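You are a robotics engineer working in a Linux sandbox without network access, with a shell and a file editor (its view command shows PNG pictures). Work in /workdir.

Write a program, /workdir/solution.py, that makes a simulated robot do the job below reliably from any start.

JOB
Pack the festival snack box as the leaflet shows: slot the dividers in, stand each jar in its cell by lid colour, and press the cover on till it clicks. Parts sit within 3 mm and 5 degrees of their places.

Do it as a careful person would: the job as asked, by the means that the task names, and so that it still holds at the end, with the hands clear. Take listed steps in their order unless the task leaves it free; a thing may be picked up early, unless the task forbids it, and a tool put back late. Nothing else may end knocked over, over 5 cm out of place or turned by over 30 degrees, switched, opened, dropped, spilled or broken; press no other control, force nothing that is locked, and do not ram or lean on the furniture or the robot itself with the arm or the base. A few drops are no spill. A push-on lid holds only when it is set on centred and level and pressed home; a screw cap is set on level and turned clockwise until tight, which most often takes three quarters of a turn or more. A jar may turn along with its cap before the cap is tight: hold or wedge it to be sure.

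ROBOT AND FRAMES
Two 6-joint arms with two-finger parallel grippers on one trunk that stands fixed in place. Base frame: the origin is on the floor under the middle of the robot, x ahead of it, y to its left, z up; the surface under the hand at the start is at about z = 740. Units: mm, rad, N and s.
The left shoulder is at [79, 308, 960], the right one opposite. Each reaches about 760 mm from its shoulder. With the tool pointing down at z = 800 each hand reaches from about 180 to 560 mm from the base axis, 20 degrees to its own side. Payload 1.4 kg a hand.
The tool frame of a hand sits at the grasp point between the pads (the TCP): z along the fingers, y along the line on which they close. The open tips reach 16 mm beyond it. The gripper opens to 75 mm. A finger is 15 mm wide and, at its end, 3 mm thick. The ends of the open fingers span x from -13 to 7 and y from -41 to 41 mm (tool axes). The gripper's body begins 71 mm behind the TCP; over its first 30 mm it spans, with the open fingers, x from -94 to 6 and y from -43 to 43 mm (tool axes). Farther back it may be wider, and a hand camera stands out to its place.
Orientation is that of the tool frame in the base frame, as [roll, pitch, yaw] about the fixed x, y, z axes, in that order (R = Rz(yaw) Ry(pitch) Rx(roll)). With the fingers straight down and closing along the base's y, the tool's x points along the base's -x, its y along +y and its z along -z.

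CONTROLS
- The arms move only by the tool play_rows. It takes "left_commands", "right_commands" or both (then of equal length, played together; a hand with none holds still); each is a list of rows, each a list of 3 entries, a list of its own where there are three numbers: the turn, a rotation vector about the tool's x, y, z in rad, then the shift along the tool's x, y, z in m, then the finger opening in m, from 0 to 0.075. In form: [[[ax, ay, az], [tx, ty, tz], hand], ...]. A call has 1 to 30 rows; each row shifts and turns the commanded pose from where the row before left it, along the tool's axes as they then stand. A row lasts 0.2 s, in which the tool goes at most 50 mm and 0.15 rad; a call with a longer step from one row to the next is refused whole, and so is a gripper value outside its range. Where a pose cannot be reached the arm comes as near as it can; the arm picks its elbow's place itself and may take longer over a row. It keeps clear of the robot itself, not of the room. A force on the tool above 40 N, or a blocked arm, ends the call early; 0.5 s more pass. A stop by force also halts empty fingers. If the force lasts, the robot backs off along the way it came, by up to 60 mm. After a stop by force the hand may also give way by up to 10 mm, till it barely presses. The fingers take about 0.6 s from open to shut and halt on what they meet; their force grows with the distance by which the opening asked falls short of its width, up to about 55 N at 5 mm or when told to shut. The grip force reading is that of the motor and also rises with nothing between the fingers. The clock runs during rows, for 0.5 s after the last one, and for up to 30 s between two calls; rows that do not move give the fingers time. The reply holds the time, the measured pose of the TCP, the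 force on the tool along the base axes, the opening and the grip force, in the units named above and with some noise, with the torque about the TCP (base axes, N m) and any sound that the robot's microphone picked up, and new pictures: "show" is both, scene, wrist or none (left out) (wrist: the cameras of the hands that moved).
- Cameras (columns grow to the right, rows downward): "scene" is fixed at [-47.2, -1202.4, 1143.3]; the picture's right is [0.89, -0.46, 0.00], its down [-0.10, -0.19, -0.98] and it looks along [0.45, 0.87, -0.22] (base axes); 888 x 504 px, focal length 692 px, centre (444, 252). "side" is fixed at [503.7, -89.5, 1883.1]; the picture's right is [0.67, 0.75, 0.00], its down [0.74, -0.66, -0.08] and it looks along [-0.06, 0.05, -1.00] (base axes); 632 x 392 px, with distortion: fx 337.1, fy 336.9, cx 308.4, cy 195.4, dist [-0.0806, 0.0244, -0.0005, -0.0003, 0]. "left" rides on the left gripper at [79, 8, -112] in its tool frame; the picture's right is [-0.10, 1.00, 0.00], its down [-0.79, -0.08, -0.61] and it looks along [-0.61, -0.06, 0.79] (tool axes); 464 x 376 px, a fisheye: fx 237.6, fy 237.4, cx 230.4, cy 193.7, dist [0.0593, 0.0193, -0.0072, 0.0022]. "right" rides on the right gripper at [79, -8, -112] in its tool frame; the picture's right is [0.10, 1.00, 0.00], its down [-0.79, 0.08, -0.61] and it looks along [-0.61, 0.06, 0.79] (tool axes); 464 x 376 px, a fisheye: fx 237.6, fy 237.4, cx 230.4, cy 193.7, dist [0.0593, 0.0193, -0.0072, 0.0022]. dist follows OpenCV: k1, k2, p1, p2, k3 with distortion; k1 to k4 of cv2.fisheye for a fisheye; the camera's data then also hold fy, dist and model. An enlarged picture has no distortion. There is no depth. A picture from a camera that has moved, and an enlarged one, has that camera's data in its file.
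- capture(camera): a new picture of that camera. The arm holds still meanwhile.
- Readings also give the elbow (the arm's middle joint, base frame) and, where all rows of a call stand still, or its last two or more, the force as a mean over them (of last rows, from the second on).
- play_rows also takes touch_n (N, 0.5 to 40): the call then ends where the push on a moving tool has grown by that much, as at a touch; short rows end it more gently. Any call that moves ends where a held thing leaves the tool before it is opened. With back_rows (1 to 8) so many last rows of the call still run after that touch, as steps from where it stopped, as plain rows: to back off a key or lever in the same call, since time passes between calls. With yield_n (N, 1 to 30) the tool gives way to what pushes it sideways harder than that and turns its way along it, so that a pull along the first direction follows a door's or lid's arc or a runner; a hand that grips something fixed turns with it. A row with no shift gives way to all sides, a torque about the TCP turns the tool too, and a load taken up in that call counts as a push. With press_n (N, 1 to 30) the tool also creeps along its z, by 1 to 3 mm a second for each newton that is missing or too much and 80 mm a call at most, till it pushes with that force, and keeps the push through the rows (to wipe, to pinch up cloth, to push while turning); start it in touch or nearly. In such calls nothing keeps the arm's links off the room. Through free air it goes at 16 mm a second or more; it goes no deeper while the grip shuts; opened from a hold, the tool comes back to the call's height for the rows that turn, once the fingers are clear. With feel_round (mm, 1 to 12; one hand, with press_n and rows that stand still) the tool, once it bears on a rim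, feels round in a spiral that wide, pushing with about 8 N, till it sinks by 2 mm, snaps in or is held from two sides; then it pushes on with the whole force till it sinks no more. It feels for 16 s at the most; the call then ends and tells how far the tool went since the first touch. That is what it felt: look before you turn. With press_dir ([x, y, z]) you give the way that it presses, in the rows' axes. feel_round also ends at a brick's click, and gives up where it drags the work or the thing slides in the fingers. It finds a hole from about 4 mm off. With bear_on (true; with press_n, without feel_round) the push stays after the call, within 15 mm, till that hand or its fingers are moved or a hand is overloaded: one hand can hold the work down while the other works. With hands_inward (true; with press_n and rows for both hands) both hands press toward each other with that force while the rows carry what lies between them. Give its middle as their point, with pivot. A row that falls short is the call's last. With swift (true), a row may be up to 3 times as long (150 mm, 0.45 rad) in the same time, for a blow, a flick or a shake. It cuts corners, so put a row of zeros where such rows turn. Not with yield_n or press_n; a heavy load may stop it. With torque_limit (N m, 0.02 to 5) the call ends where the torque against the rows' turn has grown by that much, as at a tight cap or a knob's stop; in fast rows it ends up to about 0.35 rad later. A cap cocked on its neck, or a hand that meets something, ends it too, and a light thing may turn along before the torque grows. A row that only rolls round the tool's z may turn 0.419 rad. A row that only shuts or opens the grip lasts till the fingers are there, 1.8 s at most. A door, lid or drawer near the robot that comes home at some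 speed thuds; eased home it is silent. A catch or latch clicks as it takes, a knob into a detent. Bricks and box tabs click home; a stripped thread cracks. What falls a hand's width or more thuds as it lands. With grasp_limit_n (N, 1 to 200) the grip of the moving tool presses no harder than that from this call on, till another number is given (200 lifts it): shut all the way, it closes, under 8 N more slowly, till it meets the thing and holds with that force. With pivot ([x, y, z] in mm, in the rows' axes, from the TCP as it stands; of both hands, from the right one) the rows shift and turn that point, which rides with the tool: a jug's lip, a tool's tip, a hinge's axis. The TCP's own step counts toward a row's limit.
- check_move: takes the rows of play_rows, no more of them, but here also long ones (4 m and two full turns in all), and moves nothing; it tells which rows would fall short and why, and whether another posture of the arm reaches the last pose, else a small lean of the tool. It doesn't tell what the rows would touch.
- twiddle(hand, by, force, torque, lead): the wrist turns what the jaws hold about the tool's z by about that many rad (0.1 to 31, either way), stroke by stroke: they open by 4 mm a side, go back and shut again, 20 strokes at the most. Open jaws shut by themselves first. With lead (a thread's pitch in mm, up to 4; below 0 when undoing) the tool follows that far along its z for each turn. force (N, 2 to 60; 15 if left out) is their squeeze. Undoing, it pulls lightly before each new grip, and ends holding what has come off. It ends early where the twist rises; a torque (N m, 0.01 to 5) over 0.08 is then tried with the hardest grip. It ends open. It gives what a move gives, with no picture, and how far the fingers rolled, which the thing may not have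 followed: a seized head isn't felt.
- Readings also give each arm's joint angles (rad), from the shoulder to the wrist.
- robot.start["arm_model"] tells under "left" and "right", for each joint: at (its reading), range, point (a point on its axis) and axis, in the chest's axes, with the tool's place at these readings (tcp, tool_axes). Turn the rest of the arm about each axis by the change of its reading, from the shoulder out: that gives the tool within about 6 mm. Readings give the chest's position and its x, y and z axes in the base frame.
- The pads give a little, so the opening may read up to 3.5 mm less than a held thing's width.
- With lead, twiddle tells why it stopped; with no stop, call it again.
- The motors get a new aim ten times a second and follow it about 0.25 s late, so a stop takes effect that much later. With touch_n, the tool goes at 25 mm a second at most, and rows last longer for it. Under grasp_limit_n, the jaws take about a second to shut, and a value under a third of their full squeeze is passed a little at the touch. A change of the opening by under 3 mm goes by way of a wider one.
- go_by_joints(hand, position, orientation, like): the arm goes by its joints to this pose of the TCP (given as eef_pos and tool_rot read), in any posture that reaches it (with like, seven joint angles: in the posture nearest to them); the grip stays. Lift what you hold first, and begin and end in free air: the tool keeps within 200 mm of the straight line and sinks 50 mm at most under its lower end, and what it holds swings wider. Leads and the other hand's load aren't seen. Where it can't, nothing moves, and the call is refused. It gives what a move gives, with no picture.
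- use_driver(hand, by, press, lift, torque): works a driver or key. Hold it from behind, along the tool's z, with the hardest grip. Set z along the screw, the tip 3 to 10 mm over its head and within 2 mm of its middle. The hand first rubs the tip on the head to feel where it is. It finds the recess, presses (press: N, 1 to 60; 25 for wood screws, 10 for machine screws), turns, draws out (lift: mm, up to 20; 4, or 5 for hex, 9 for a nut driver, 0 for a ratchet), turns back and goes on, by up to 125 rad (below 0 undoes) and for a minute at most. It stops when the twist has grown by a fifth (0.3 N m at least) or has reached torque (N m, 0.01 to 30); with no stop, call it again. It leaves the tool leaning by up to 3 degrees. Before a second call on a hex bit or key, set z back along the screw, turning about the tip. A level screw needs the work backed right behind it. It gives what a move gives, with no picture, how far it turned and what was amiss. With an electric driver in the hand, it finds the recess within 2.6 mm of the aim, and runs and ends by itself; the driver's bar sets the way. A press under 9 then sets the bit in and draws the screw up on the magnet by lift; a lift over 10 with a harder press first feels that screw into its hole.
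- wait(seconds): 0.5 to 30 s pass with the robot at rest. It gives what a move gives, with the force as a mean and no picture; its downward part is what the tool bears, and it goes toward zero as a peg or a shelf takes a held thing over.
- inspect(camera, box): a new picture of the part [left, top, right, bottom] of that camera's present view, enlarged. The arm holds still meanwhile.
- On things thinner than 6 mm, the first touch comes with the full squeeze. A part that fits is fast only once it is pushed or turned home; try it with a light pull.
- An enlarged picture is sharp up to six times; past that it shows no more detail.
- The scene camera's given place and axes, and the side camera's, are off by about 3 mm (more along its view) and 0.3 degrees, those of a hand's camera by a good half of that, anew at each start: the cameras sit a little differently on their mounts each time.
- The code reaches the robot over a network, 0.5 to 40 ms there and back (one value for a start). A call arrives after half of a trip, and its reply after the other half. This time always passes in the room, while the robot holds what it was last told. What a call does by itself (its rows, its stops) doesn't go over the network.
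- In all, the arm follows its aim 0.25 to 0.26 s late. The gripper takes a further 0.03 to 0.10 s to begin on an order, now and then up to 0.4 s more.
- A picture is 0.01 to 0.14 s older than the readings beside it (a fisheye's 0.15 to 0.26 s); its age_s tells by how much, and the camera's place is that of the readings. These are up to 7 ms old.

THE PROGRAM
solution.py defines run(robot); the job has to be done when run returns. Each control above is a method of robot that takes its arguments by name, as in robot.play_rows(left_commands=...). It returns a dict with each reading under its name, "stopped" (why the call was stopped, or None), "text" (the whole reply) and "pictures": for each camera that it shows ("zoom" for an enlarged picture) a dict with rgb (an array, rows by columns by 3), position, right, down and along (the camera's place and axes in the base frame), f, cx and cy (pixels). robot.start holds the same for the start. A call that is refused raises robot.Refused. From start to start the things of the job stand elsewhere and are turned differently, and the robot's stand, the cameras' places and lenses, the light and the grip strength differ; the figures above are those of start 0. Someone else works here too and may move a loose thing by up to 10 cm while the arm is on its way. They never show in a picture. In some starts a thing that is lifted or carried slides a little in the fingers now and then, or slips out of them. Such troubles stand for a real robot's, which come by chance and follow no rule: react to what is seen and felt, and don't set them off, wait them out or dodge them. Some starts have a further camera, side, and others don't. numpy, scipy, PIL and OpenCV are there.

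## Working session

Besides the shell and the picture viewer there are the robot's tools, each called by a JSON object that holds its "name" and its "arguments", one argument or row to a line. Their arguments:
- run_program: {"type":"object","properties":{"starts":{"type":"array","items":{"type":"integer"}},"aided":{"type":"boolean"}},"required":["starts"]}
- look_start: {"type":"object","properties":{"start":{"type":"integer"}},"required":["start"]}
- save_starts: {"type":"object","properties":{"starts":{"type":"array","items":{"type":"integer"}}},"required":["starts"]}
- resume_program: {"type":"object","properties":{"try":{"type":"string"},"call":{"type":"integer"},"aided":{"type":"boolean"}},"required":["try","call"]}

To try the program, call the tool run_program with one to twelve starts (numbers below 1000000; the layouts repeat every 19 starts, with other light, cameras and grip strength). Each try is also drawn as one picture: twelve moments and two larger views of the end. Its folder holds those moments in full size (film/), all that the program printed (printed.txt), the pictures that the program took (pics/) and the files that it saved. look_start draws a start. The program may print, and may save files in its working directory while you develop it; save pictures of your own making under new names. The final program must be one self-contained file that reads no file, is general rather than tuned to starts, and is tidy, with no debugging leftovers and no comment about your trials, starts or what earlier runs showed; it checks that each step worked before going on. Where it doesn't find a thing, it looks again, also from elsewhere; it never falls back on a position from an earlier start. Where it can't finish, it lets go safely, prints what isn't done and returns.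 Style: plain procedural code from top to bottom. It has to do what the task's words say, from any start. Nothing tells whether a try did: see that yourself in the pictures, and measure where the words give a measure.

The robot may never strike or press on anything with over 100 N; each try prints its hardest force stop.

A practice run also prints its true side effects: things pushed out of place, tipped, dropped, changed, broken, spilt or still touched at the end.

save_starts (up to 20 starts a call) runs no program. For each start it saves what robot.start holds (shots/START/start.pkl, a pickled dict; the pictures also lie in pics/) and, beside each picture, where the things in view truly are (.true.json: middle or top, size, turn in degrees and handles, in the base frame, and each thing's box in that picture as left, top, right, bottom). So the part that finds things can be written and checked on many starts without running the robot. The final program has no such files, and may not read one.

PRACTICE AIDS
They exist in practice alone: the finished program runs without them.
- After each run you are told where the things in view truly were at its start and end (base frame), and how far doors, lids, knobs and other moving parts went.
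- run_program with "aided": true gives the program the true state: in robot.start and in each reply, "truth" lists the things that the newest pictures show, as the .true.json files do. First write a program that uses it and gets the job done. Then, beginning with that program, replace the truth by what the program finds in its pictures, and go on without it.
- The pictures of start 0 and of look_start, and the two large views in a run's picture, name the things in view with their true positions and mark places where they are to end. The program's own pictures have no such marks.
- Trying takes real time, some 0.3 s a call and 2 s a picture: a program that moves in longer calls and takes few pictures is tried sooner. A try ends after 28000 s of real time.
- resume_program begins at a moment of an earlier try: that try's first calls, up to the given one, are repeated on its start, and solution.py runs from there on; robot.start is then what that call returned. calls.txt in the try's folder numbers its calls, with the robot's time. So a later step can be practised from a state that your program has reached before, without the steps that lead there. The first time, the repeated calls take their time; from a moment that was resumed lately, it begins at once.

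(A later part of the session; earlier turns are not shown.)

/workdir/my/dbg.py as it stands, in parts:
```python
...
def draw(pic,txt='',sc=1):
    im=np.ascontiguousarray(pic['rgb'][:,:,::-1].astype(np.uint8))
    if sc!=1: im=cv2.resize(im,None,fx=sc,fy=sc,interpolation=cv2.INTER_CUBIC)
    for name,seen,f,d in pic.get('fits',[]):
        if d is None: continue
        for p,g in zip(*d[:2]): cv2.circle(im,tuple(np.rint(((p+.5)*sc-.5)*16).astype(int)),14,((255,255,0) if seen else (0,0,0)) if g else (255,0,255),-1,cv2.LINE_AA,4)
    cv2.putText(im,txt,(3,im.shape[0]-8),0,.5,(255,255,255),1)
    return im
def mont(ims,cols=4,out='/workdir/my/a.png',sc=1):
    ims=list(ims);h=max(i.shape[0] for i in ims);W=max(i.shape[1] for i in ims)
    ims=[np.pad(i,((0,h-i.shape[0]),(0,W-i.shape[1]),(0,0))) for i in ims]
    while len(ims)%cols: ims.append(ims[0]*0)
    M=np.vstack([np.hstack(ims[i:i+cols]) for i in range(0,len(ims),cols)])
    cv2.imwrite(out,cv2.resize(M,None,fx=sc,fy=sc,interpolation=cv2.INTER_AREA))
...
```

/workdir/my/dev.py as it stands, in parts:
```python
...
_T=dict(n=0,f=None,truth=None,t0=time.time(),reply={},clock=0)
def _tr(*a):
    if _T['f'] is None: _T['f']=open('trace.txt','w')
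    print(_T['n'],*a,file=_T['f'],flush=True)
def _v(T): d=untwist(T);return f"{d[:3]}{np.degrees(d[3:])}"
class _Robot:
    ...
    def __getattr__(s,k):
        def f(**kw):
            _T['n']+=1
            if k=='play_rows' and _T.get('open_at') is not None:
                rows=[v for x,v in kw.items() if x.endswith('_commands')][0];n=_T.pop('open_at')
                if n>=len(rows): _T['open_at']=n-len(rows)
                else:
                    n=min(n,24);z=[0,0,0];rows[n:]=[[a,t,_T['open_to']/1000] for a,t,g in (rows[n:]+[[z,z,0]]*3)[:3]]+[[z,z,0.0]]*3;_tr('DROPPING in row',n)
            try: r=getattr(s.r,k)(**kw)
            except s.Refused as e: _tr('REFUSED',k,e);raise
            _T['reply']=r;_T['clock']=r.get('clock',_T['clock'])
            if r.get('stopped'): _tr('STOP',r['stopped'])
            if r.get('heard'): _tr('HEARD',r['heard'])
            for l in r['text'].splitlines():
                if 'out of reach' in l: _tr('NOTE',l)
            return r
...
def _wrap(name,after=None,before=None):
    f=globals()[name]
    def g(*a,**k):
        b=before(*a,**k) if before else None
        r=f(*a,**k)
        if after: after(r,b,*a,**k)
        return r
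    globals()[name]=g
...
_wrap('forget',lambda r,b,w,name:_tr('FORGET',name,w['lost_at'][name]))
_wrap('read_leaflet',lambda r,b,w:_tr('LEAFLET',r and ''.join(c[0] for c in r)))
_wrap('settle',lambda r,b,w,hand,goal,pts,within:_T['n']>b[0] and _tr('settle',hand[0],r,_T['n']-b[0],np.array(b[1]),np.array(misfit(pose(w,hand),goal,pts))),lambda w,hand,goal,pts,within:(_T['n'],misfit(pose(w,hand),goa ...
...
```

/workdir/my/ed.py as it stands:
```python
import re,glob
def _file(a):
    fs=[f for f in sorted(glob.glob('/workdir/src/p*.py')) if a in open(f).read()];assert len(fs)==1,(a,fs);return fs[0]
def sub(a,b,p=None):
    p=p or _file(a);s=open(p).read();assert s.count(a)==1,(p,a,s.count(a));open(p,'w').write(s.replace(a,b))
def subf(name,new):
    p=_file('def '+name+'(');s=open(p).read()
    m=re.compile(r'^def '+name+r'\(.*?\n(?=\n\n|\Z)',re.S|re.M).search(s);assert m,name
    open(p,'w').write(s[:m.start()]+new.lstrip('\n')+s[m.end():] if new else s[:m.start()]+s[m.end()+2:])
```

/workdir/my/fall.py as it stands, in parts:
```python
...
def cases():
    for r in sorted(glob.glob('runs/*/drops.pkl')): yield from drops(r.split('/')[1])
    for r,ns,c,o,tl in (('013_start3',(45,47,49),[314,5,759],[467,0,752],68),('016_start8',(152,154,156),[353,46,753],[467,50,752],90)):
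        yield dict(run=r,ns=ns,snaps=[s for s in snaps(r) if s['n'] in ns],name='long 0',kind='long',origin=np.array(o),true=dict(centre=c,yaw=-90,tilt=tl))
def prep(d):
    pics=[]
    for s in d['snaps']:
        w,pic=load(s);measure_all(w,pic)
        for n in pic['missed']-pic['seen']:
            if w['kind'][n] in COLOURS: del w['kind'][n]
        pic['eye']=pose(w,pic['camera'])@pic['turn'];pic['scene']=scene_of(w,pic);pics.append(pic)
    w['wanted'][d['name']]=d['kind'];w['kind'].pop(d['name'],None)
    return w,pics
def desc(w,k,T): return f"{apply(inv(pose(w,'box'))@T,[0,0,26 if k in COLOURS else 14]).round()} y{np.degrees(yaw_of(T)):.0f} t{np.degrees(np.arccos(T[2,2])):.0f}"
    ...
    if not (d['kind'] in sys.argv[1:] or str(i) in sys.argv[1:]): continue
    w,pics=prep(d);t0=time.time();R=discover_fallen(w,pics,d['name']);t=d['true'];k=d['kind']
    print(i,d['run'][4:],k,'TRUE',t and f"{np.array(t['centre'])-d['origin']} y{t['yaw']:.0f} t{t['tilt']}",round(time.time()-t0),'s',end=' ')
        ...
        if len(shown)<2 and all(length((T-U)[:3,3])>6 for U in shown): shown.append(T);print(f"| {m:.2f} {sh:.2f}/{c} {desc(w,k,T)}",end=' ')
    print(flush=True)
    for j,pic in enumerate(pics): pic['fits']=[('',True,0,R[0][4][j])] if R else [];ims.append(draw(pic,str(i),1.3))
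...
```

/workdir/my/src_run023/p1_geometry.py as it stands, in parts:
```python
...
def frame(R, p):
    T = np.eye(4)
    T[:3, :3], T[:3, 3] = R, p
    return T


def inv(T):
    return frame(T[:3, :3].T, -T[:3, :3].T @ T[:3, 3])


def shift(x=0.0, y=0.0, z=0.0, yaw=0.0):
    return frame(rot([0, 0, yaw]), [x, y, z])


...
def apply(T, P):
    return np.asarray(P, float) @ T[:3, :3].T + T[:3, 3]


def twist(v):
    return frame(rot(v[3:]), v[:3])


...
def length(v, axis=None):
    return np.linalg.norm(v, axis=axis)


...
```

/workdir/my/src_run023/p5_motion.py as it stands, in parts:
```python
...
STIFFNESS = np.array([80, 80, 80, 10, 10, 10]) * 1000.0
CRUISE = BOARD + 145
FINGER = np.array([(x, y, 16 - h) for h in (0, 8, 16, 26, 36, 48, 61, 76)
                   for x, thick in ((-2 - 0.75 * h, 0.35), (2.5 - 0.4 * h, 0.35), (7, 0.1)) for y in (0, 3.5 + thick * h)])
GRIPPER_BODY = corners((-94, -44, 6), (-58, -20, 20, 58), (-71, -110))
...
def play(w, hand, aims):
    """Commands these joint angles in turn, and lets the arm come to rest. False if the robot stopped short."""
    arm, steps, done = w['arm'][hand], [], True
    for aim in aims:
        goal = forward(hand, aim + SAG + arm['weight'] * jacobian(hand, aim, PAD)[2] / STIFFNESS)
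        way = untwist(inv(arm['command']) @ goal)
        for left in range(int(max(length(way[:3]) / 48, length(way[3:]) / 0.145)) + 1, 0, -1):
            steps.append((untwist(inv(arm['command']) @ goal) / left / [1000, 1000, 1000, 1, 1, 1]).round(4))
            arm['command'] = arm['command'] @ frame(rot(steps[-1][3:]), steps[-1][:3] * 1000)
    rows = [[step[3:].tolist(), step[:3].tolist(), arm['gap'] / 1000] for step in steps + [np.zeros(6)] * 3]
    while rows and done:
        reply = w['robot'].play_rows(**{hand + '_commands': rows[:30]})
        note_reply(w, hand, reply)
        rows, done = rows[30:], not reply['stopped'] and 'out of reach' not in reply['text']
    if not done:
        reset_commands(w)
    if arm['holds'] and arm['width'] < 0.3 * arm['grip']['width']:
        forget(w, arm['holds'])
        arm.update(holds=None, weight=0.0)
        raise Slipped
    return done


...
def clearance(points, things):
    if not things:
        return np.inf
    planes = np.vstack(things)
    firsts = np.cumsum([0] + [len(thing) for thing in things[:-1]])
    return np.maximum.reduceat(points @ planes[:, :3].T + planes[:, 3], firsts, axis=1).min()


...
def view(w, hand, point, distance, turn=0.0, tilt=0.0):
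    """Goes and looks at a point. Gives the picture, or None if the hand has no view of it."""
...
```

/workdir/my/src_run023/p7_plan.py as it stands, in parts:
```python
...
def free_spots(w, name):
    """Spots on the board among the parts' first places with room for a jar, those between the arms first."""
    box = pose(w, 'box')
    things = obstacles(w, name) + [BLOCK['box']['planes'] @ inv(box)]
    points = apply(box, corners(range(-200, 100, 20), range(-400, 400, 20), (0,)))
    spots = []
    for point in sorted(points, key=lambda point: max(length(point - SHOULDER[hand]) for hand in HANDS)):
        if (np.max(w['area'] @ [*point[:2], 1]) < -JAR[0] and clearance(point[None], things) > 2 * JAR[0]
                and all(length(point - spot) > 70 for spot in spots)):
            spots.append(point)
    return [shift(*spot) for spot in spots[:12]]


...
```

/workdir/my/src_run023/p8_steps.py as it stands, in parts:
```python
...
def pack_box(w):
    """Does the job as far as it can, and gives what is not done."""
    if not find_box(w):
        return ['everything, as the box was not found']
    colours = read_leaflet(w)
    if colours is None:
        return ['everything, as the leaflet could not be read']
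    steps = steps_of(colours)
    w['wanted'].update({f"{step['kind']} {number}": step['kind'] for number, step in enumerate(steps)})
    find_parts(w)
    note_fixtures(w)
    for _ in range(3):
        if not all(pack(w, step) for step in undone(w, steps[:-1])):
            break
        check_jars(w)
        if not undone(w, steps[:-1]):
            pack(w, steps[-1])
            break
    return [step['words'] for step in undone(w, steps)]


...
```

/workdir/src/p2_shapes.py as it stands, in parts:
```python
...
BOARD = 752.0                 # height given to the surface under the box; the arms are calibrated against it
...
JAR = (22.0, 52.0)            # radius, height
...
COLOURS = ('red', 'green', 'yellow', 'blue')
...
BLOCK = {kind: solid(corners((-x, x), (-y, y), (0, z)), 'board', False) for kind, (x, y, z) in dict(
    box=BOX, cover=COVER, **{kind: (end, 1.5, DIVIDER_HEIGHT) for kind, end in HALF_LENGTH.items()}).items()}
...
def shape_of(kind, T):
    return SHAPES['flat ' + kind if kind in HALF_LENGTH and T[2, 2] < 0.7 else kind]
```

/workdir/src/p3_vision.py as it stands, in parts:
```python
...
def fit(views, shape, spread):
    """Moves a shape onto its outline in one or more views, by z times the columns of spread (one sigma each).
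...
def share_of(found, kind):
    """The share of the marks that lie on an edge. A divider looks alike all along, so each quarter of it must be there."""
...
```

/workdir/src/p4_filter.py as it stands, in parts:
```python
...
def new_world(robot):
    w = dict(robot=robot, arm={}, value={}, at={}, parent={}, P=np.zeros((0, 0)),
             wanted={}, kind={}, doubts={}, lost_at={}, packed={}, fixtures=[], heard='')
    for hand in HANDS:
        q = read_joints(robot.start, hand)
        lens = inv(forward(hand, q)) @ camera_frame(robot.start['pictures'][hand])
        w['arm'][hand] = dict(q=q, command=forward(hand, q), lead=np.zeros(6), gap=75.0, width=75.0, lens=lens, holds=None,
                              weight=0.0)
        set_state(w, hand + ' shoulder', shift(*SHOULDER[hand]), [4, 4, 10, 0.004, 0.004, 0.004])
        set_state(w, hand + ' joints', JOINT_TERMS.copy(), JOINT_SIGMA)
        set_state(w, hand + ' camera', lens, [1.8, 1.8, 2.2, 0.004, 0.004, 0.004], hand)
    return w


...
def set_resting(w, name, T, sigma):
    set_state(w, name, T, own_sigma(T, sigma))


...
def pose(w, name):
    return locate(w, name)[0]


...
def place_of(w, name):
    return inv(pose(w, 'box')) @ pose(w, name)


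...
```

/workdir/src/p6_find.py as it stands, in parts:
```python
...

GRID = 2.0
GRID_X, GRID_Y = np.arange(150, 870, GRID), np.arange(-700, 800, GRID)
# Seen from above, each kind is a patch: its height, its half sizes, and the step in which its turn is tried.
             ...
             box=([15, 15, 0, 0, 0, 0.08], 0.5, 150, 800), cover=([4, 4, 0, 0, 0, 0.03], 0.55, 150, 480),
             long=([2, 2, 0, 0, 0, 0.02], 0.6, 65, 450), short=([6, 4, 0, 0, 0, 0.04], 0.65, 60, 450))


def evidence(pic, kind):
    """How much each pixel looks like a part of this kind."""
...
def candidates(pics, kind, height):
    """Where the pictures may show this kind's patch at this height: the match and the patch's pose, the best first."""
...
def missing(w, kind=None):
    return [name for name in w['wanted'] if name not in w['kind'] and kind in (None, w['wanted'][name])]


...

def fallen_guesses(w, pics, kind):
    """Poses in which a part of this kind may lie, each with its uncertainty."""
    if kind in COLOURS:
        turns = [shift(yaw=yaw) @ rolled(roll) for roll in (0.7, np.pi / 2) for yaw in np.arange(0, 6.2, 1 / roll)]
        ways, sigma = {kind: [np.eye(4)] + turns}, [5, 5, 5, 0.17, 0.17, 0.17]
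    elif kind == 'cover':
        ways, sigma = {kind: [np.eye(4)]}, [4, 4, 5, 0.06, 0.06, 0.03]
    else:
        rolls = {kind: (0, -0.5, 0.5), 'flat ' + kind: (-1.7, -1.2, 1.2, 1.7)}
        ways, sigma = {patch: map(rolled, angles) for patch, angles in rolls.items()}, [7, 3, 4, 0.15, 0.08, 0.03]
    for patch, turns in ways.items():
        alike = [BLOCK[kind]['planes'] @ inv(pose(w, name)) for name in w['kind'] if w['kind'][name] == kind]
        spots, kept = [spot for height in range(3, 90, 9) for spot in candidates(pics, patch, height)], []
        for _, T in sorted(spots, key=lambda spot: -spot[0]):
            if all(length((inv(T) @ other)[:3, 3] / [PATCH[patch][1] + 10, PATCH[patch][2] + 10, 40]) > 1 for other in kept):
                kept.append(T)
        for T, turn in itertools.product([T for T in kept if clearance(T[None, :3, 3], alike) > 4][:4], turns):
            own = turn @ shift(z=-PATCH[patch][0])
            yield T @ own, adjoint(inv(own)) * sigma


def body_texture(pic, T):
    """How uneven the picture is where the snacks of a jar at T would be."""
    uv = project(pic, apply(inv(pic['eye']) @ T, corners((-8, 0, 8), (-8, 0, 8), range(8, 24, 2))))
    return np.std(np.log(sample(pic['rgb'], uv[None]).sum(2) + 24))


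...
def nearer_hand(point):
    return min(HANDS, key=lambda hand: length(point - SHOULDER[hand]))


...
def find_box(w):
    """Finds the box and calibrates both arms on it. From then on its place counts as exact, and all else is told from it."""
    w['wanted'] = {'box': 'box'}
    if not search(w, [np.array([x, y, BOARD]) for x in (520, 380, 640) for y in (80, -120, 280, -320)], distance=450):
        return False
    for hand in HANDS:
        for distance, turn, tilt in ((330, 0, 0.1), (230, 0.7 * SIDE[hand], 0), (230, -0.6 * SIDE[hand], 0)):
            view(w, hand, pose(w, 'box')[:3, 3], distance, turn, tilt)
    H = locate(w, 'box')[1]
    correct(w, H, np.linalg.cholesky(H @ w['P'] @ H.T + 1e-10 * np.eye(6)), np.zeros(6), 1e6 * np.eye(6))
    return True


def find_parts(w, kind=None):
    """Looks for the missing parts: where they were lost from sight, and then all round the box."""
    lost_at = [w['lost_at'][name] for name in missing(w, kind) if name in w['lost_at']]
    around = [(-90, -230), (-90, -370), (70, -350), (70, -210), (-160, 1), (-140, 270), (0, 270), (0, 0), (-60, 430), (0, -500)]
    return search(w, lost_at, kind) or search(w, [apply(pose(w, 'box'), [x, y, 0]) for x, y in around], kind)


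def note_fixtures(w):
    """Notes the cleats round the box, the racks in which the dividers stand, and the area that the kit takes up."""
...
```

```bash
cd /workdir; cat > /tmp/e.py <<'EOF'
exec(open('/workdir/my/ed.py').read())
sub("wanted={}, kind={}, doubts={}, lost_at={}, packed={}, fixtures=[], heard='')","wanted={}, kind={}, doubts={}, lost_at={}, packed={}, fixtures=[], area=np.zeros((0, 3)), heard='')")
sub("""        spots, kept = [spot for height in range(3, 90, 9) for spot in candidates(pics, patch, height)], []
""","""        spots = [spot for height in range(1, 90, 9) for spot in candidates(pics, patch, height) if in_area(w, spot[1][:3, 3], 25)]
        kept = []
""")
sub('''def fallen_guesses(w, pics, kind):''','''def in_area(w, point, margin):
    return np.all(w['area'] @ [*point[:2], 1] < margin)


def fallen_guesses(w, pics, kind):''')
sub("""        if (np.max(w['area'] @ [*point[:2], 1]) < -JAR[0] and clearance(point[None], things) > 2 * JAR[0]""","""        if (in_area(w, point, -JAR[0]) and clearance(point[None], things) > 2 * JAR[0]""")
subf('discover_fallen','''
def on_board(kind, T):
    """The pose with the part's lowest face laid on the board, or None if it does not nearly lie there."""
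    block = BLOCK[kind]
    normals, middle = block['planes'][:, :3] @ T[:3, :3].T, apply(T, block['middle'])
    laid = frame(Rotation.align_vectors([0, 0, -1], normals[normals[:, 2].argmin()])[0].as_matrix(), middle) @ shift(*-middle) @ T
    laid = shift(z=BOARD - apply(laid, block['points'])[:, 2].min()) @ laid
    return laid if length(apply(laid, block['points']) - apply(T, block['points']), 1).max() < 4.5 else None


def discover_fallen(w, pics, name):
    """Looks in several views of one spot for a part in any attitude and at any height."""
    kind, best = w['wanted'][name], (0, None)
    w['tried'] = []  # DEV
    for T, spread in fallen_guesses(w, pics, kind):
        for scale in (1, 0.4):
            found = fit([(pic, inv(pic['eye']) @ T, pic['scene']) for pic in pics], shape_of(kind, T), scale * spread)
            T, share, count = T @ twist(scale * spread @ found['z']), share_of(found, kind), found['good'].sum()
            if share < 0.3:
                break
        merit = share * count ** 0.25
        if kind in COLOURS:
            merit *= 1 + 0.3 * np.tanh(np.median([body_texture(pic, T) for pic in pics]) / 0.1)
        w['tried'].append((merit, share, count, T, [pic.pop('dbg', None) for pic in pics]))  # DEV
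        if np.all(np.array([merit, share, count]) > [best[0], *FALLEN_PROOF[kind]]) and lowest(kind, T) > BOARD - 5:
            best = merit, T
    if best[0]:
        laid = on_board(kind, best[1])
        set_resting(w, name, *((best[1], [2, 2, 2, 0.05, 0.02, 0.02]) if laid is None else (laid, [2, 2, 0, 0, 0, 0.02])))
        w['kind'][name], w['doubts'][name] = kind, 0
''')
sub("    laid = shift(z=BOARD - apply(laid, block['points'])[:, 2].min()) @ laid","    laid = shift(z=BOARD - lowest(kind, laid)) @ laid")
sub('''def on_board(kind, T):''','''def lowest(kind, T):
    return apply(T, BLOCK[kind]['points'])[:, 2].min()


def on_board(kind, T):''')
sub("""             long=([2, 2, 0, 0, 0, 0.02], 0.6, 65, 450), short=([6, 4, 0, 0, 0, 0.04], 0.65, 60, 450))
""","""             long=([2, 2, 0, 0, 0, 0.02], 0.6, 65, 450), short=([6, 4, 0, 0, 0, 0.04], 0.65, 60, 450))
FALLEN_PROOF = dict(dict.fromkeys(COLOURS, (0.68, 30)), cover=(0.5, 400), long=(0.78, 180), short=(0.7, 110))
""")
subf('search','''
def search(w, points, kind=None, distance=330.0, views=VIEWS[:1]):
    """Looks at these points until no part of this kind is missing."""
    for (turn, tilt), point in itertools.product(views, points):
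        if missing(w, kind):
            view(w, nearer_hand(point), point, distance, turn, tilt)
    return not missing(w, kind)
''')
sub("for y in (80, -120, 280, -320)], distance=450):","for y in (80, -120, 280, -320)], 'box', 450, VIEWS):")
subf('find_parts','''
def find_parts(w, kind):
    """Looks from three sides for the missing parts of a kind: where they were lost from sight, then all round the box."""
    points = [w['lost_at'][name] for name in missing(w, kind) if name in w['lost_at']]
    clues = points or [pose(w, name)[:3, 3] for name in w['kind'] if w['kind'][name] == kind] or [pose(w, 'box')[:3, 3]]
    for point in points + sorted(apply(pose(w, 'box'), ROUND_THE_BOX), key=lambda point: length(point - clues, 1).min()):
        pics = [pic for way in VIEWS if missing(w, kind) and (pic := view(w, nearer_hand(point), point, 290, *way))]
        for name in missing(w, kind) if len(pics) > 1 else ():
            discover_fallen(w, pics, name)
''')
sub("""GRID = 2.0
""","""VIEWS = ((0, 0), (0.7, 0.3), (-0.7, 0.3))      # turn and tilt of the hand
ROUND_THE_BOX = [(x, y, 0) for x, y in ((-90, -230), (-90, -370), (70, -350), (70, -210), (-160, 1), (-140, 270), (0, 270),
                                        (0, 0), (-60, 430), (0, -500))]
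GRID = 2.0
""")
sub("""    find_parts(w)
    note_fixtures(w)
""","""    search(w, apply(pose(w, 'box'), ROUND_THE_BOX))
    for kind in dict.fromkeys(step['kind'] for step in steps):
        find_parts(w, kind)
    note_fixtures(w)
""")
sub("""        forget(w, arm['holds'])
        arm.update(holds=None, weight=0.0)
""","""        way_back = (start - pose(w, hand))[:2, 3]
        forget(w, arm['holds'], way_back * min(1, OVERRUN / (length(way_back) + 1)))
        arm.update(holds=None, weight=0.0)
""")
sub("    arm, steps, done = w['arm'][hand], [], True","    arm, start, steps, done = w['arm'][hand], pose(w, hand), [], True")
sub("CRUISE = BOARD + 145\n","CRUISE = BOARD + 145\nOVERRUN = 100.0               # how far a travelling hand goes on before a stop takes effect\n")
subf('forget','''
def forget(w, name, offset=0.0):
    w['lost_at'][name] = np.r_[pose(w, name)[:2, 3] + offset, BOARD]
    del w['kind'][name]
''')
sub("R=discover_fallen(w,pics,d['name']);","discover_fallen(w,pics,d['name']);R=sorted([t for t in w['tried'] if lowest(d['kind'],t[3])>BOARD-5],key=lambda t:-t[0]);",'/workdir/my/fall.py')
sub("    print(flush=True)","    print('=>',d['name'] in w['kind'] and desc(w,k,pose(w,d['name'])),flush=True)",'/workdir/my/fall.py')
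sub("_wrap('read_leaflet'","_wrap('discover_fallen',lambda r,b,w,pics,name:_tr('FALLEN',name,name in w['kind'] and _v(place_of(w,name)),[(round(float(t[1]),2),int(t[2]),(inv(pose(w,'box'))@t[3])[:3,3].round().tolist()) for t in sorted(w.pop('tried'),key=lambda t:-t[0])[:2]],round(time.time()-b)),lambda *a:time.time())\n_wrap('read_leaflet'",'/workdir/my/dev.py')
sub("            _T['reply']=r;","            if _T.pop('cut',None): r['stopped']='dev drop'\n            _T['reply']=r;",'/workdir/my/dev.py')
sub("_tr('DROPPING in row',n)","_tr('DROPPING in row',n);_T['cut']=1",'/workdir/my/dev.py')
EOF
python3 /tmp/e.py && (python3 my/fall.py long cover > /tmp/f1 2>&1 & python3 my/fall.py short > /tmp/f2 2>&1; wait; cat /tmp/f1 /tmp/f2)
```

```text
0 start1 long TRUE [-177.   -5.   10.] y-77 t90 44 s | 3.98 0.98/277 [-177.   -5.   11.] y-77 t88 | 3.37 0.85/244 [-177.   -5.   11.] y-77 t91 => [-177.   -5.   11.] y-77 t88
5 start1 cover TRUE None 15 s | 3.12 0.60/716 [ 16. 291.  13.] y0 t1 | 0.67 0.18/181 [-18. 280.  54.] y1 t2 => [ 16. 291.  14.] y0 t0
11 start12 long TRUE [-172.   -2.   23.] y-90 t0 48 s | 2.22 0.54/279 [-201.   22.   68.] y90 t8 | 2.18 0.54/268 [-171.    4.   58.] y-90 t6 => False
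15 start12 cover TRUE None 21 s | 3.66 0.67/887 [ 17. 291.  13.] y-0 t0 | 1.46 0.39/189 [-7. 48. 13.] y-0 t0 => [ 17. 291.  14.] y-0 t0
/workdir/my/fall.py:15: RuntimeWarning: invalid value encountered in arccos
  def desc(w,k,T): return f"{apply(inv(pose(w,'box'))@T,[0,0,26 if k in COLOURS else 14]).round()} y{np.degrees(yaw_of(T)):.0f} t{np.degrees(np.arccos(T[2,2])):.0f}"
21 start18 long TRUE [-165.   -5.   14.] y-90 t0 55 s | 4.18 0.88/512 [-166.   -5.   14.] y89 t9 | 3.99 0.88/426 [-161.   -5.   14.] y89 t10 => [-166.   -5.   14.] y89 tnan
25 start18 cover TRUE None 16 s | 3.84 0.70/903 [ 15. 291.  13.] y-1 t0 | 0.88 0.22/244 [-19. 282.  50.] y-1 t4 => [ 15. 291.  14.] y-1 tnan
27 start18 long TRUE [-113.   -2.   14.] y-90 t0 55 s | 4.05 0.89/429 [-164.   -5.   15.] y89 t0 | 3.99 0.91/370 [-112.   -2.   14.] y89 t1 => [-164.   -5.   14.] y89 t0
31 start3 long TRUE [-171.    6.   23.] y-90 t0 43 s | 2.66 0.70/203 [-210.   42.    7.] y89 t58 | 2.39 0.57/302 [-211.    5.   64.] y89 t38 => False
36 start3 cover TRUE None 21 s | 3.64 0.70/717 [ 21. 291.  14.] y-2 t0 | 1.31 0.37/152 [-161.  239.   16.] y-1 t1 => [ 21. 291.  14.] y-2 t0
38 start3 long TRUE [-116.   14.    1.] y-90 t90 43 s | 3.99 0.99/261 [-116.   14.    2.] y89 t91 | 3.25 0.84/226 [-116.   14.    2.] y89 t88 => [-116.   14.    2.] y89 t90
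Traceback (most recent call last):
  File "/workdir/my/fall.py", line 20, in <module>
    w,pics=prep(d);t0=time.time();discover_fallen(w,pics,d['name']);R=sorted([t for t in w['tried'] if lowest(d['kind'],t[3])>BOARD-5],key=lambda t:-t[0]);t=d['true'];k=d['kind']
                                  ~~~~~~~~~~~~~~~^^^^^^^^^^^^^^^^^^
  File "/workdir/src/p6_find.py", line 156, in discover_fallen
    for T, spread in fallen_guesses(w, pics, kind):
                     ~~~~~~~~~~~~~~^^^^^^^^^^^^^^^
  File "/workdir/src/p6_find.py", line 123, in fallen_guesses
    spots = [spot for height in range(1, 90, 9) for spot in candidates(pics, patch, height) if in_area(w, spot[1][:3, 3], 25)]
                                                                                               ~~~~~~~^^^^^^^^^^^^^^^^^^^^^^^
  File "/workdir/src/p6_find.py", line 108, in in_area
    return np.all(w['area'] @ [*point[:2], 1] < margin)
                  ~^^^^^^^^
KeyError: 'area'
1 start1 short TRUE [-165.  279.   10.] y-90 t84 20 s | 2.89 0.83/147 [-165.  279.   10.] y-90 t88 | 2.83 0.81/149 [-171.  279.   11.] y-90 t69 => [-165.  279.   10.] y-90 t88
6 start1 short TRUE [-63. 199.  38.] y-141 t90 21 s | 3.62 1.00/172 [-63. 199.  38.] y40 t92 | 3.45 0.96/163 [-62. 199.  38.] y39 t88 => [-63. 199.  38.] y40 t92
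9 start1 short TRUE [ 4. -3. 18.] y-161 t18 24 s | 3.01 0.74/273 [-11.  -8.  17.] y20 t19 | 1.64 0.53/90 [ -9. -16.   3.] y20 t90 => [-11.  -8.  17.] y20 t19
12 start12 short TRUE [-164.  281.    7.] y-90 t66 25 s | 3.23 0.81/248 [-164.  281.    7.] y90 t66 | 2.98 0.72/290 [-115.  281.   15.] y-90 t0 => [-164.  281.    7.] y90 t66
16 start12 short TRUE [-41. 187.  38.] y-123 t90 26 s | 3.54 0.89/250 [-165.  281.    8.] y-90 t78 | 3.42 0.99/145 [-41. 187.  38.] y57 t87 => [-165.  281.    8.] y-90 t78
19 start12 short TRUE [15. 39. 31.] y-144 t35 29 s | 3.66 0.99/183 [-41. 187.  39.] y57 t89 | 3.28 0.91/170 [-41. 187.  39.] y57 t91 => [-41. 187.  39.] y57 t89
22 start18 short TRUE None 31 s | 4.23 0.95/399 [-184.  281.   14.] y89 t0 | 2.61 0.70/195 [-114.  281.   14.] y89 t1 => [-184.  281.   14.] y89 t0
26 start18 short TRUE [-106.  232.   13.] y-92 t33 28 s | 2.96 0.81/179 [-184.  281.   13.] y-91 t0 | 2.61 0.72/174 [-106.  232.   13.] y-93 t33 => [-184.  281.   14.] y-91 t0
32 start3 short TRUE [-182.  279.   23.] y-90 t0 28 s | 4.55 0.99/439 [-181.  280.   23.] y-91 t0 | 2.98 0.71/311 [-115.  281.   14.] y89 t0 => [-181.  280.   23.] y-91 t0
37 start3 short TRUE [-88. 259.  13.] y-85 t24 24 s | 3.53 0.86/278 [-182.  272.   23.] y-91 t0 | 3.29 0.76/352 [-88. 259.  14.] y-86 t25 => [-182.  272.   23.] y-91 t0
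41 start3 short TRUE [-2.  8.  5.] y-23 t90 23 s | 3.80 0.97/230 [-3.  7.  6.] y-24 t96 | 3.06 0.87/155 [-2.  8.  6.] y-24 t93 => [-3.  7.  6.] y-24 t96
```

```bash
cd /workdir; sed -i "s/    w\['wanted'\]\[d\['name'\]\]=d\['kind'\]/    w.setdefault('area',np.zeros((0,3)));w['wanted'][d['name']]=d['kind']/; s/np.arccos(T\[2,2\])/np.arccos(min(T[2,2],1))/" my/fall.py; cat > /tmp/t.py <<'EOF'
import sys;__name__='x'
exec(open('/workdir/my/fall.py').read())
ims=[]
for i,d in enumerate(cases()):
    if i not in (11,31): continue
    w,pics=prep(d);B=inv(pose(w,'box'))
    print(i,np.array(d['true']['centre'])-d['origin'])
    for h in (28,37,46,64):
        print(h,[(round(float(m),2),(B@T)[:2,3].round().tolist()) for m,T in candidates(pics,'long',h)])
    ims+=[draw(p,str(i),1.1) for p in pics]
    ims+=[cv2.cvtColor(cv2.resize((255*evidence(pics[0],'long')).astype(np.uint8),None,fx=1.1,fy=1.1),cv2.COLOR_GRAY2BGR)]
mont(ims,4)
EOF
python3 /tmp/t.py
```

```text
11 [-172.   -2.   23.]
28 [(0.67, [-135.0, -1.0]), (0.5, [-169.0, -3.0]), (0.32, [-233.0, -55.0]), (0.31, [-213.0, 9.0]), (0.29, [-213.0, -379.0]), (0.29, [-185.0, 5.0]), (0.25, [-231.0, 119.0]), (0.25, [3.0, -119.0])]
37 [(0.66, [-171.0, -1.0]), (0.57, [-139.0, 3.0]), (0.3, [-213.0, -351.0]), (0.29, [-211.0, 15.0]), (0.27, [39.0, -293.0]), (0.26, [-231.0, 69.0]), (0.24, [-5.0, -121.0]), (0.23, [89.0, 13.0])]
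46 [(0.31, [-175.0, 3.0]), (0.31, [-145.0, 5.0]), (0.29, [19.0, -249.0]), (0.27, [-213.0, -333.0]), (0.24, [-233.0, 67.0]), (0.24, [-195.0, -27.0]), (0.24, [77.0, -143.0]), (0.23, [-137.0, -621.0])]
64 [(0.29, [-145.0, 1.0]), (0.27, [9.0, -227.0]), (0.26, [-183.0, -641.0]), (0.25, [-235.0, 57.0]), (0.25, [-139.0, -537.0]), (0.23, [-189.0, -51.0]), (0.22, [127.0, 9.0]), (0.22, [41.0, 177.0])]
31 [-171.    6.   23.]
28 [(0.71, [-137.0, -0.0]), (0.55, [-167.0, 3.0]), (0.32, [-238.0, 42.0]), (0.29, [-221.0, -12.0]), (0.25, [-41.0, -302.0]), (0.25, [46.0, -135.0]), (0.23, [-189.0, -1.0]), (0.22, [-64.0, -355.0])]
37 [(0.6, [-171.0, -1.0]), (0.32, [-243.0, -10.0]), (0.31, [-139.0, 8.0]), (0.29, [-45.0, -300.0]), (0.29, [-221.0, 10.0]), (0.29, [-195.0, 15.0]), (0.26, [26.0, -121.0]), (0.21, [117.0, 201.0])]
46 [(0.36, [-245.0, 28.0]), (0.33, [-169.0, 13.0]), (0.3, [-33.0, -316.0]), (0.28, [-199.0, -11.0]), (0.28, [-221.0, -6.0]), (0.25, [-137.0, 28.0]), (0.24, [-107.0, -194.0]), (0.24, [-153.0, 13.0])]
64 [(0.44, [-169.0, 21.0]), (0.29, [-253.0, -14.0]), (0.29, [-192.0, -23.0]), (0.27, [-139.0, 24.0]), (0.25, [-209.0, -112.0]), (0.21, [-61.0, -281.0]), (0.21, [72.0, 186.0]), (0.2, [247.0, -83.0])]
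```

View /workdir/my/a.png

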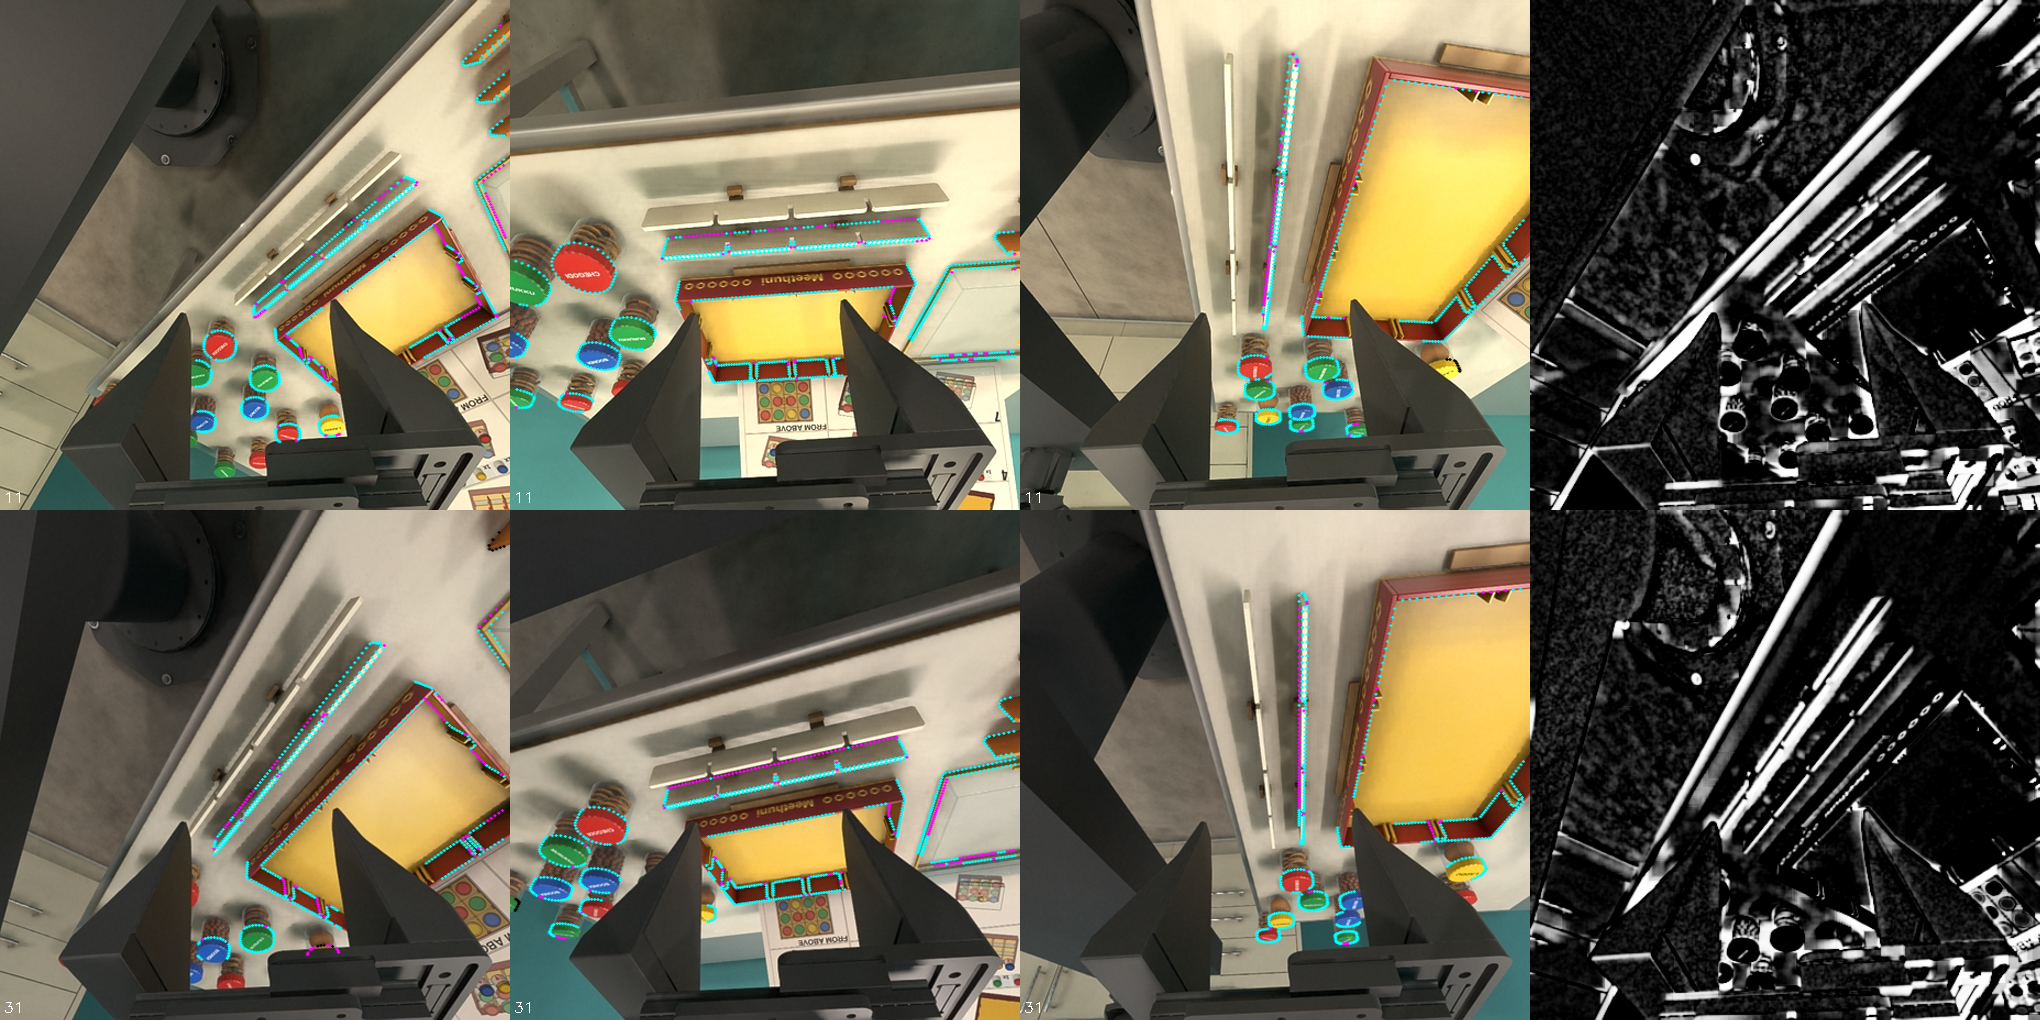

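```bash
cd /workdir; cat > /tmp/t.py <<'EOF'
import sys;__name__='x'
exec(open('/workdir/my/fall.py').read())
for i,d in enumerate(cases()):
    if i not in (11,31): continue
    w,pics=prep(d);B=inv(pose(w,'box'))
    for T,spread in list(fallen_guesses(w,pics,'long'))[:3]:
        print(i,desc(w,'long',T),end=' ')
        for sc in (1,.4,.2):
            f=fit([(pic, inv(pic['eye']) @ T, pic['scene']) for pic in pics], shape_of('long', T), sc*spread)
            print('|',sc,round(share_of(f,'long'),2),f['good'].sum(),desc(w,'long',T@twist(sc*spread@f['z'])),end=' ')
        print()
EOF
python3 /tmp/t.py
```

```text
11 [-173.   -3.  -13.] y-90 t0 | 1 0.58 242 [-170.   -5.  -10.] y-90 t21 | 0.4 0.4 198 [-175.   -3.  -13.] y-90 t1 | 0.2 0.4 195 [-175.   -3.  -13.] y-90 t1 
11 [-180.   -3.  -11.] y-90 t29 | 1 0.48 264 [-182.   -7.  -12.] y-90 t29 | 0.4 0.46 255 [-182.   -4.  -12.] y-90 t29 | 0.2 0.46 257 [-182.   -3.  -12.] y-90 t29 
11 [-167.   -3.  -11.] y-90 t29 | 1 0.6 281 [-169.    2.  -10.] y-90 t25 | 0.4 0.63 294 [-169.   -4.  -11.] y-90 t25 | 0.2 0.57 297 [-168.   -3.  -12.] y-90 t26 
31 [-173.    1.  -13.] y89 t0 | 1 0.72 341 [-166.   -3.  -12.] y89 t30 | 0.4 0.59 282 [-173.    2.  -14.] y89 t2 | 0.2 0.48 234 [-173.    1.  -13.] y89 t1 
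31 [-166.    1.  -11.] y89 t29 | 1 0.73 339 [-166.    3.   -7.] y88 t29 | 0.4 0.74 389 [-166.    2.  -12.] y89 t31 | 0.2 0.72 345 [-166.    1.  -11.] y89 t30 
31 [-180.    1.  -11.] y89 t29 | 1 0.59 343 [-178.   -3.  -14.] y89 t20 | 0.4 0.58 336 [-178.    1.  -13.] y89 t21 | 0.2 0.5 295 [-179.    1.  -12.] y89 t25 
```

```bash
cd /workdir; cat > /tmp/e.py <<'EOF'
exec(open('/workdir/my/ed.py').read())
sub("""        spots = [spot for height in range(1, 90, 9) for spot in candidates(pics, patch, height) if in_area(w, spot[1][:3, 3], 25)]
        kept = []
""","""        heights, kept = range(19 if patch in ('long', *COLOURS) else 1, 90, 9), []
        spots = [spot for height in heights for spot in candidates(pics, patch, height) if in_area(w, spot[1][:3, 3], 25)]
""")
sub("PATCH[patch][2] + 10, 40])","PATCH[patch][2] + 10, 30])")
EOF
python3 /tmp/e.py && (python3 my/fall.py 11 31 43 44 > /tmp/f1 2>&1 & python3 my/fall.py red green yellow blue > /tmp/f2 2>&1; wait; cat /tmp/f1 /tmp/f2)
```

```text
11 start12 long TRUE [-172.   -2.   23.] y-90 t0 38 s | 4.26 0.91/480 [-172.   -2.   24.] y-90 t0 | 3.41 0.77/374 [-165.    1.   25.] y-90 t30 => [-172.   -2.   24.] y-90 t0
31 start3 long TRUE [-171.    6.   23.] y-90 t0 39 s | 3.99 0.89/402 [-170.    6.   23.] y89 t0 | 2.66 0.70/203 [-210.   42.    7.] y89 t58 => [-170.    6.   23.] y89 t0
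43 start3 long TRUE [-153    5    7] y-90 t68 39 s | 4.15 0.94/383 [-153.    6.    6.] y-91 t68 | 3.73 0.86/352 [-153.    6.    6.] y-91 t111 => [-153.    6.    6.] y-91 t68
44 start8 long TRUE [-114   -4    1] y-90 t90 31 s | 3.92 0.97/266 [-113.   -5.    1.] y-91 t87 | 3.34 0.86/232 [-113.   -5.    1.] y-91 t94 => [-113.   -5.    1.] y-91 t90
2 start1 blue TRUE [ -50. -323.   26.] y-89 t0 5 s | 3.91 0.96/96 [ -50. -322.   26.] y-89 t0 | 2.79 0.96/25 [ -48. -242.   55.] y-43 t96 => [ -50. -322.   26.] y-89 t0
3 start1 yellow TRUE [-120. -330.   26.] y163 t0 5 s | 3.91 0.94/103 [-119. -329.   26.] y74 t1 | 3.46 0.86/93 [-110. -328.   28.] y-88 t29 => [-119. -329.   26.] y74 t0
4 start1 green TRUE [ -84. -146.   26.] y-18 t0 5 s | 4.05 1.00/96 [ -84. -146.   26.] y76 t1 | 2.81 0.82/49 [ -97. -133.   51.] y45 t113 => [ -84. -146.   26.] y76 t0
7 start1 green TRUE [-114. -231.   26.] y-89 t0 7 s | 3.84 0.94/103 [-115. -230.   26.] y75 t5 | 3.77 0.94/91 [ -84. -146.   26.] y63 t1 => [-115. -230.   26.] y75 t0
8 start1 red TRUE [-31. -82.  30.] y-69 t0 4 s | 3.86 0.95/96 [-31. -82.  30.] y71 t1 | 3.32 1.00/43 [  97. -191.   26.] y-104 t1 => [-31. -82.  26.] y71 t0
10 start1 red TRUE [ 104. -188.   26.] y86 t0 5 s | 4.02 0.96/107 [ 104. -187.   26.] y-1 t1 | 3.41 0.91/70 [-31. -88.  30.] y-11 t0 => [ 104. -187.   26.] y-1 t0
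13 start12 yellow TRUE [-111. -348.   26.] y-96 t0 5 s | 3.39 0.85/93 [-111. -347.   26.] y-92 t0 | 2.93 0.76/81 [-102. -347.   28.] y-89 t29 => [-111. -347.   26.] y-92 t0
14 start12 green TRUE [  34. -375.   22.] y132 t90 4 s | 3.59 0.98/64 [ -55. -174.   26.] y-88 t2 | 2.89 1.00/25 [-135. -241.   25.] y-92 t2 => [ -55. -174.   26.] y-88 t0
17 start12 green TRUE [ -47. -172.   26.] y-90 t0 4 s | 4.06 1.00/104 [ -47. -171.   26.] y71 t1 | 3.52 0.90/86 [ -39. -168.   29.] y-91 t26 => [ -47. -171.   26.] y71 t0
18 start12 red TRUE [-56.  32.  26.] y-69 t90 4 s | 3.42 0.89/78 [-56.  32.  26.] y110 t91 | 2.13 0.66/77 [-19.  45.  24.] y-70 t88 => [-56.  32.  26.] y110 t91
20 start12 red TRUE [  87. -241.   26.] y22 t0 6 s | 4.11 0.99/109 [  87. -241.   26.] y159 t1 | 3.47 0.98/58 [ 106. -340.   26.] y-88 t1 => [  87. -241.   26.] y159 t0
23 start18 yellow TRUE [-143. -316.   26.] y10 t0 5 s | 3.92 0.95/101 [-141. -315.   26.] y-14 t4 | 3.12 0.79/87 [-133. -313.   29.] y-81 t32 => [-141. -315.   26.] y-14 t0
24 start18 green TRUE [-132. -242.   26.] y-88 t0 5 s | 4.15 1.00/105 [-131. -241.   26.] y-88 t1 | 3.85 0.94/102 [-130. -238.   26.] y-18 t9 => [-131. -241.   26.] y-88 t0
28 start18 green TRUE [ -52. -173.   26.] y-90 t0 5 s | 2.58 0.69/68 [ -52. -174.   26.] y158 t4 | 1.79 0.55/40 [-132. -242.   25.] y-93 t1 => [ -52. -174.   26.] y158 t0
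29 start18 red TRUE [-30. -80.  30.] y-69 t0 4 s | 1.82 0.55/43 [132. -20.  30.] y81 t34 | 1.61 0.52/33 [157.  15.  59.] y-15 t96 => False
30 start18 red TRUE [ 127. -237.   26.] y-139 t0 5 s | 4.11 0.98/111 [ 127. -236.   26.] y-11 t1 | 2.67 0.82/40 [ 120. -245.   44.] y134 t116 => [ 127. -236.   26.] y-11 t0
33 start3 blue TRUE [ -47. -325.   26.] y-90 t0 6 s | 3.70 0.91/97 [ -46. -324.   26.] y-9 t1 | 3.19 1.00/37 [ -53. -249.   25.] y-120 t4 => [ -46. -324.   26.] y-9 t0
34 start3 yellow TRUE [-170. -313.   26.] y3 t0 5 s | 4.06 0.97/107 [-170. -313.   26.] y73 t1 | 3.69 1.00/79 [  77. -171.   27.] y-88 t1 => [-170. -313.   26.] y73 t0
35 start3 green TRUE [ -14. -177.   26.] y92 t0 5 s | 4.00 1.00/98 [ -13. -177.   26.] y154 t1 | 3.84 0.96/92 [ -11. -175.   26.] y-11 t10 => [ -13. -177.   26.] y154 t0
39 start3 green TRUE [ -11. -179.   26.] y96 t0 5 s | 3.94 0.97/96 [ -11. -179.   26.] y-87 t1 | 3.61 0.97/68 [ -55. -164.   22.] y158 t90 => [ -11. -179.   26.] y-87 t0
40 start3 red TRUE [ 19. -65.  30.] y-17 t0 6 s | 3.59 0.89/94 [ 20. -66.  30.] y155 t2 | 2.85 0.75/77 [ 25. -58.  31.] y-15 t28 => [ 20. -66.  30.] y155 t2
42 start3 red TRUE [-194. -396.   26.] y136 t0 3 s | 3.52 0.93/71 [-193. -396.   26.] y155 t0 | 1.59 0.76/16 [  79. -100.   24.] y-47 t96 => [-193. -396.   26.] y155 t0
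```

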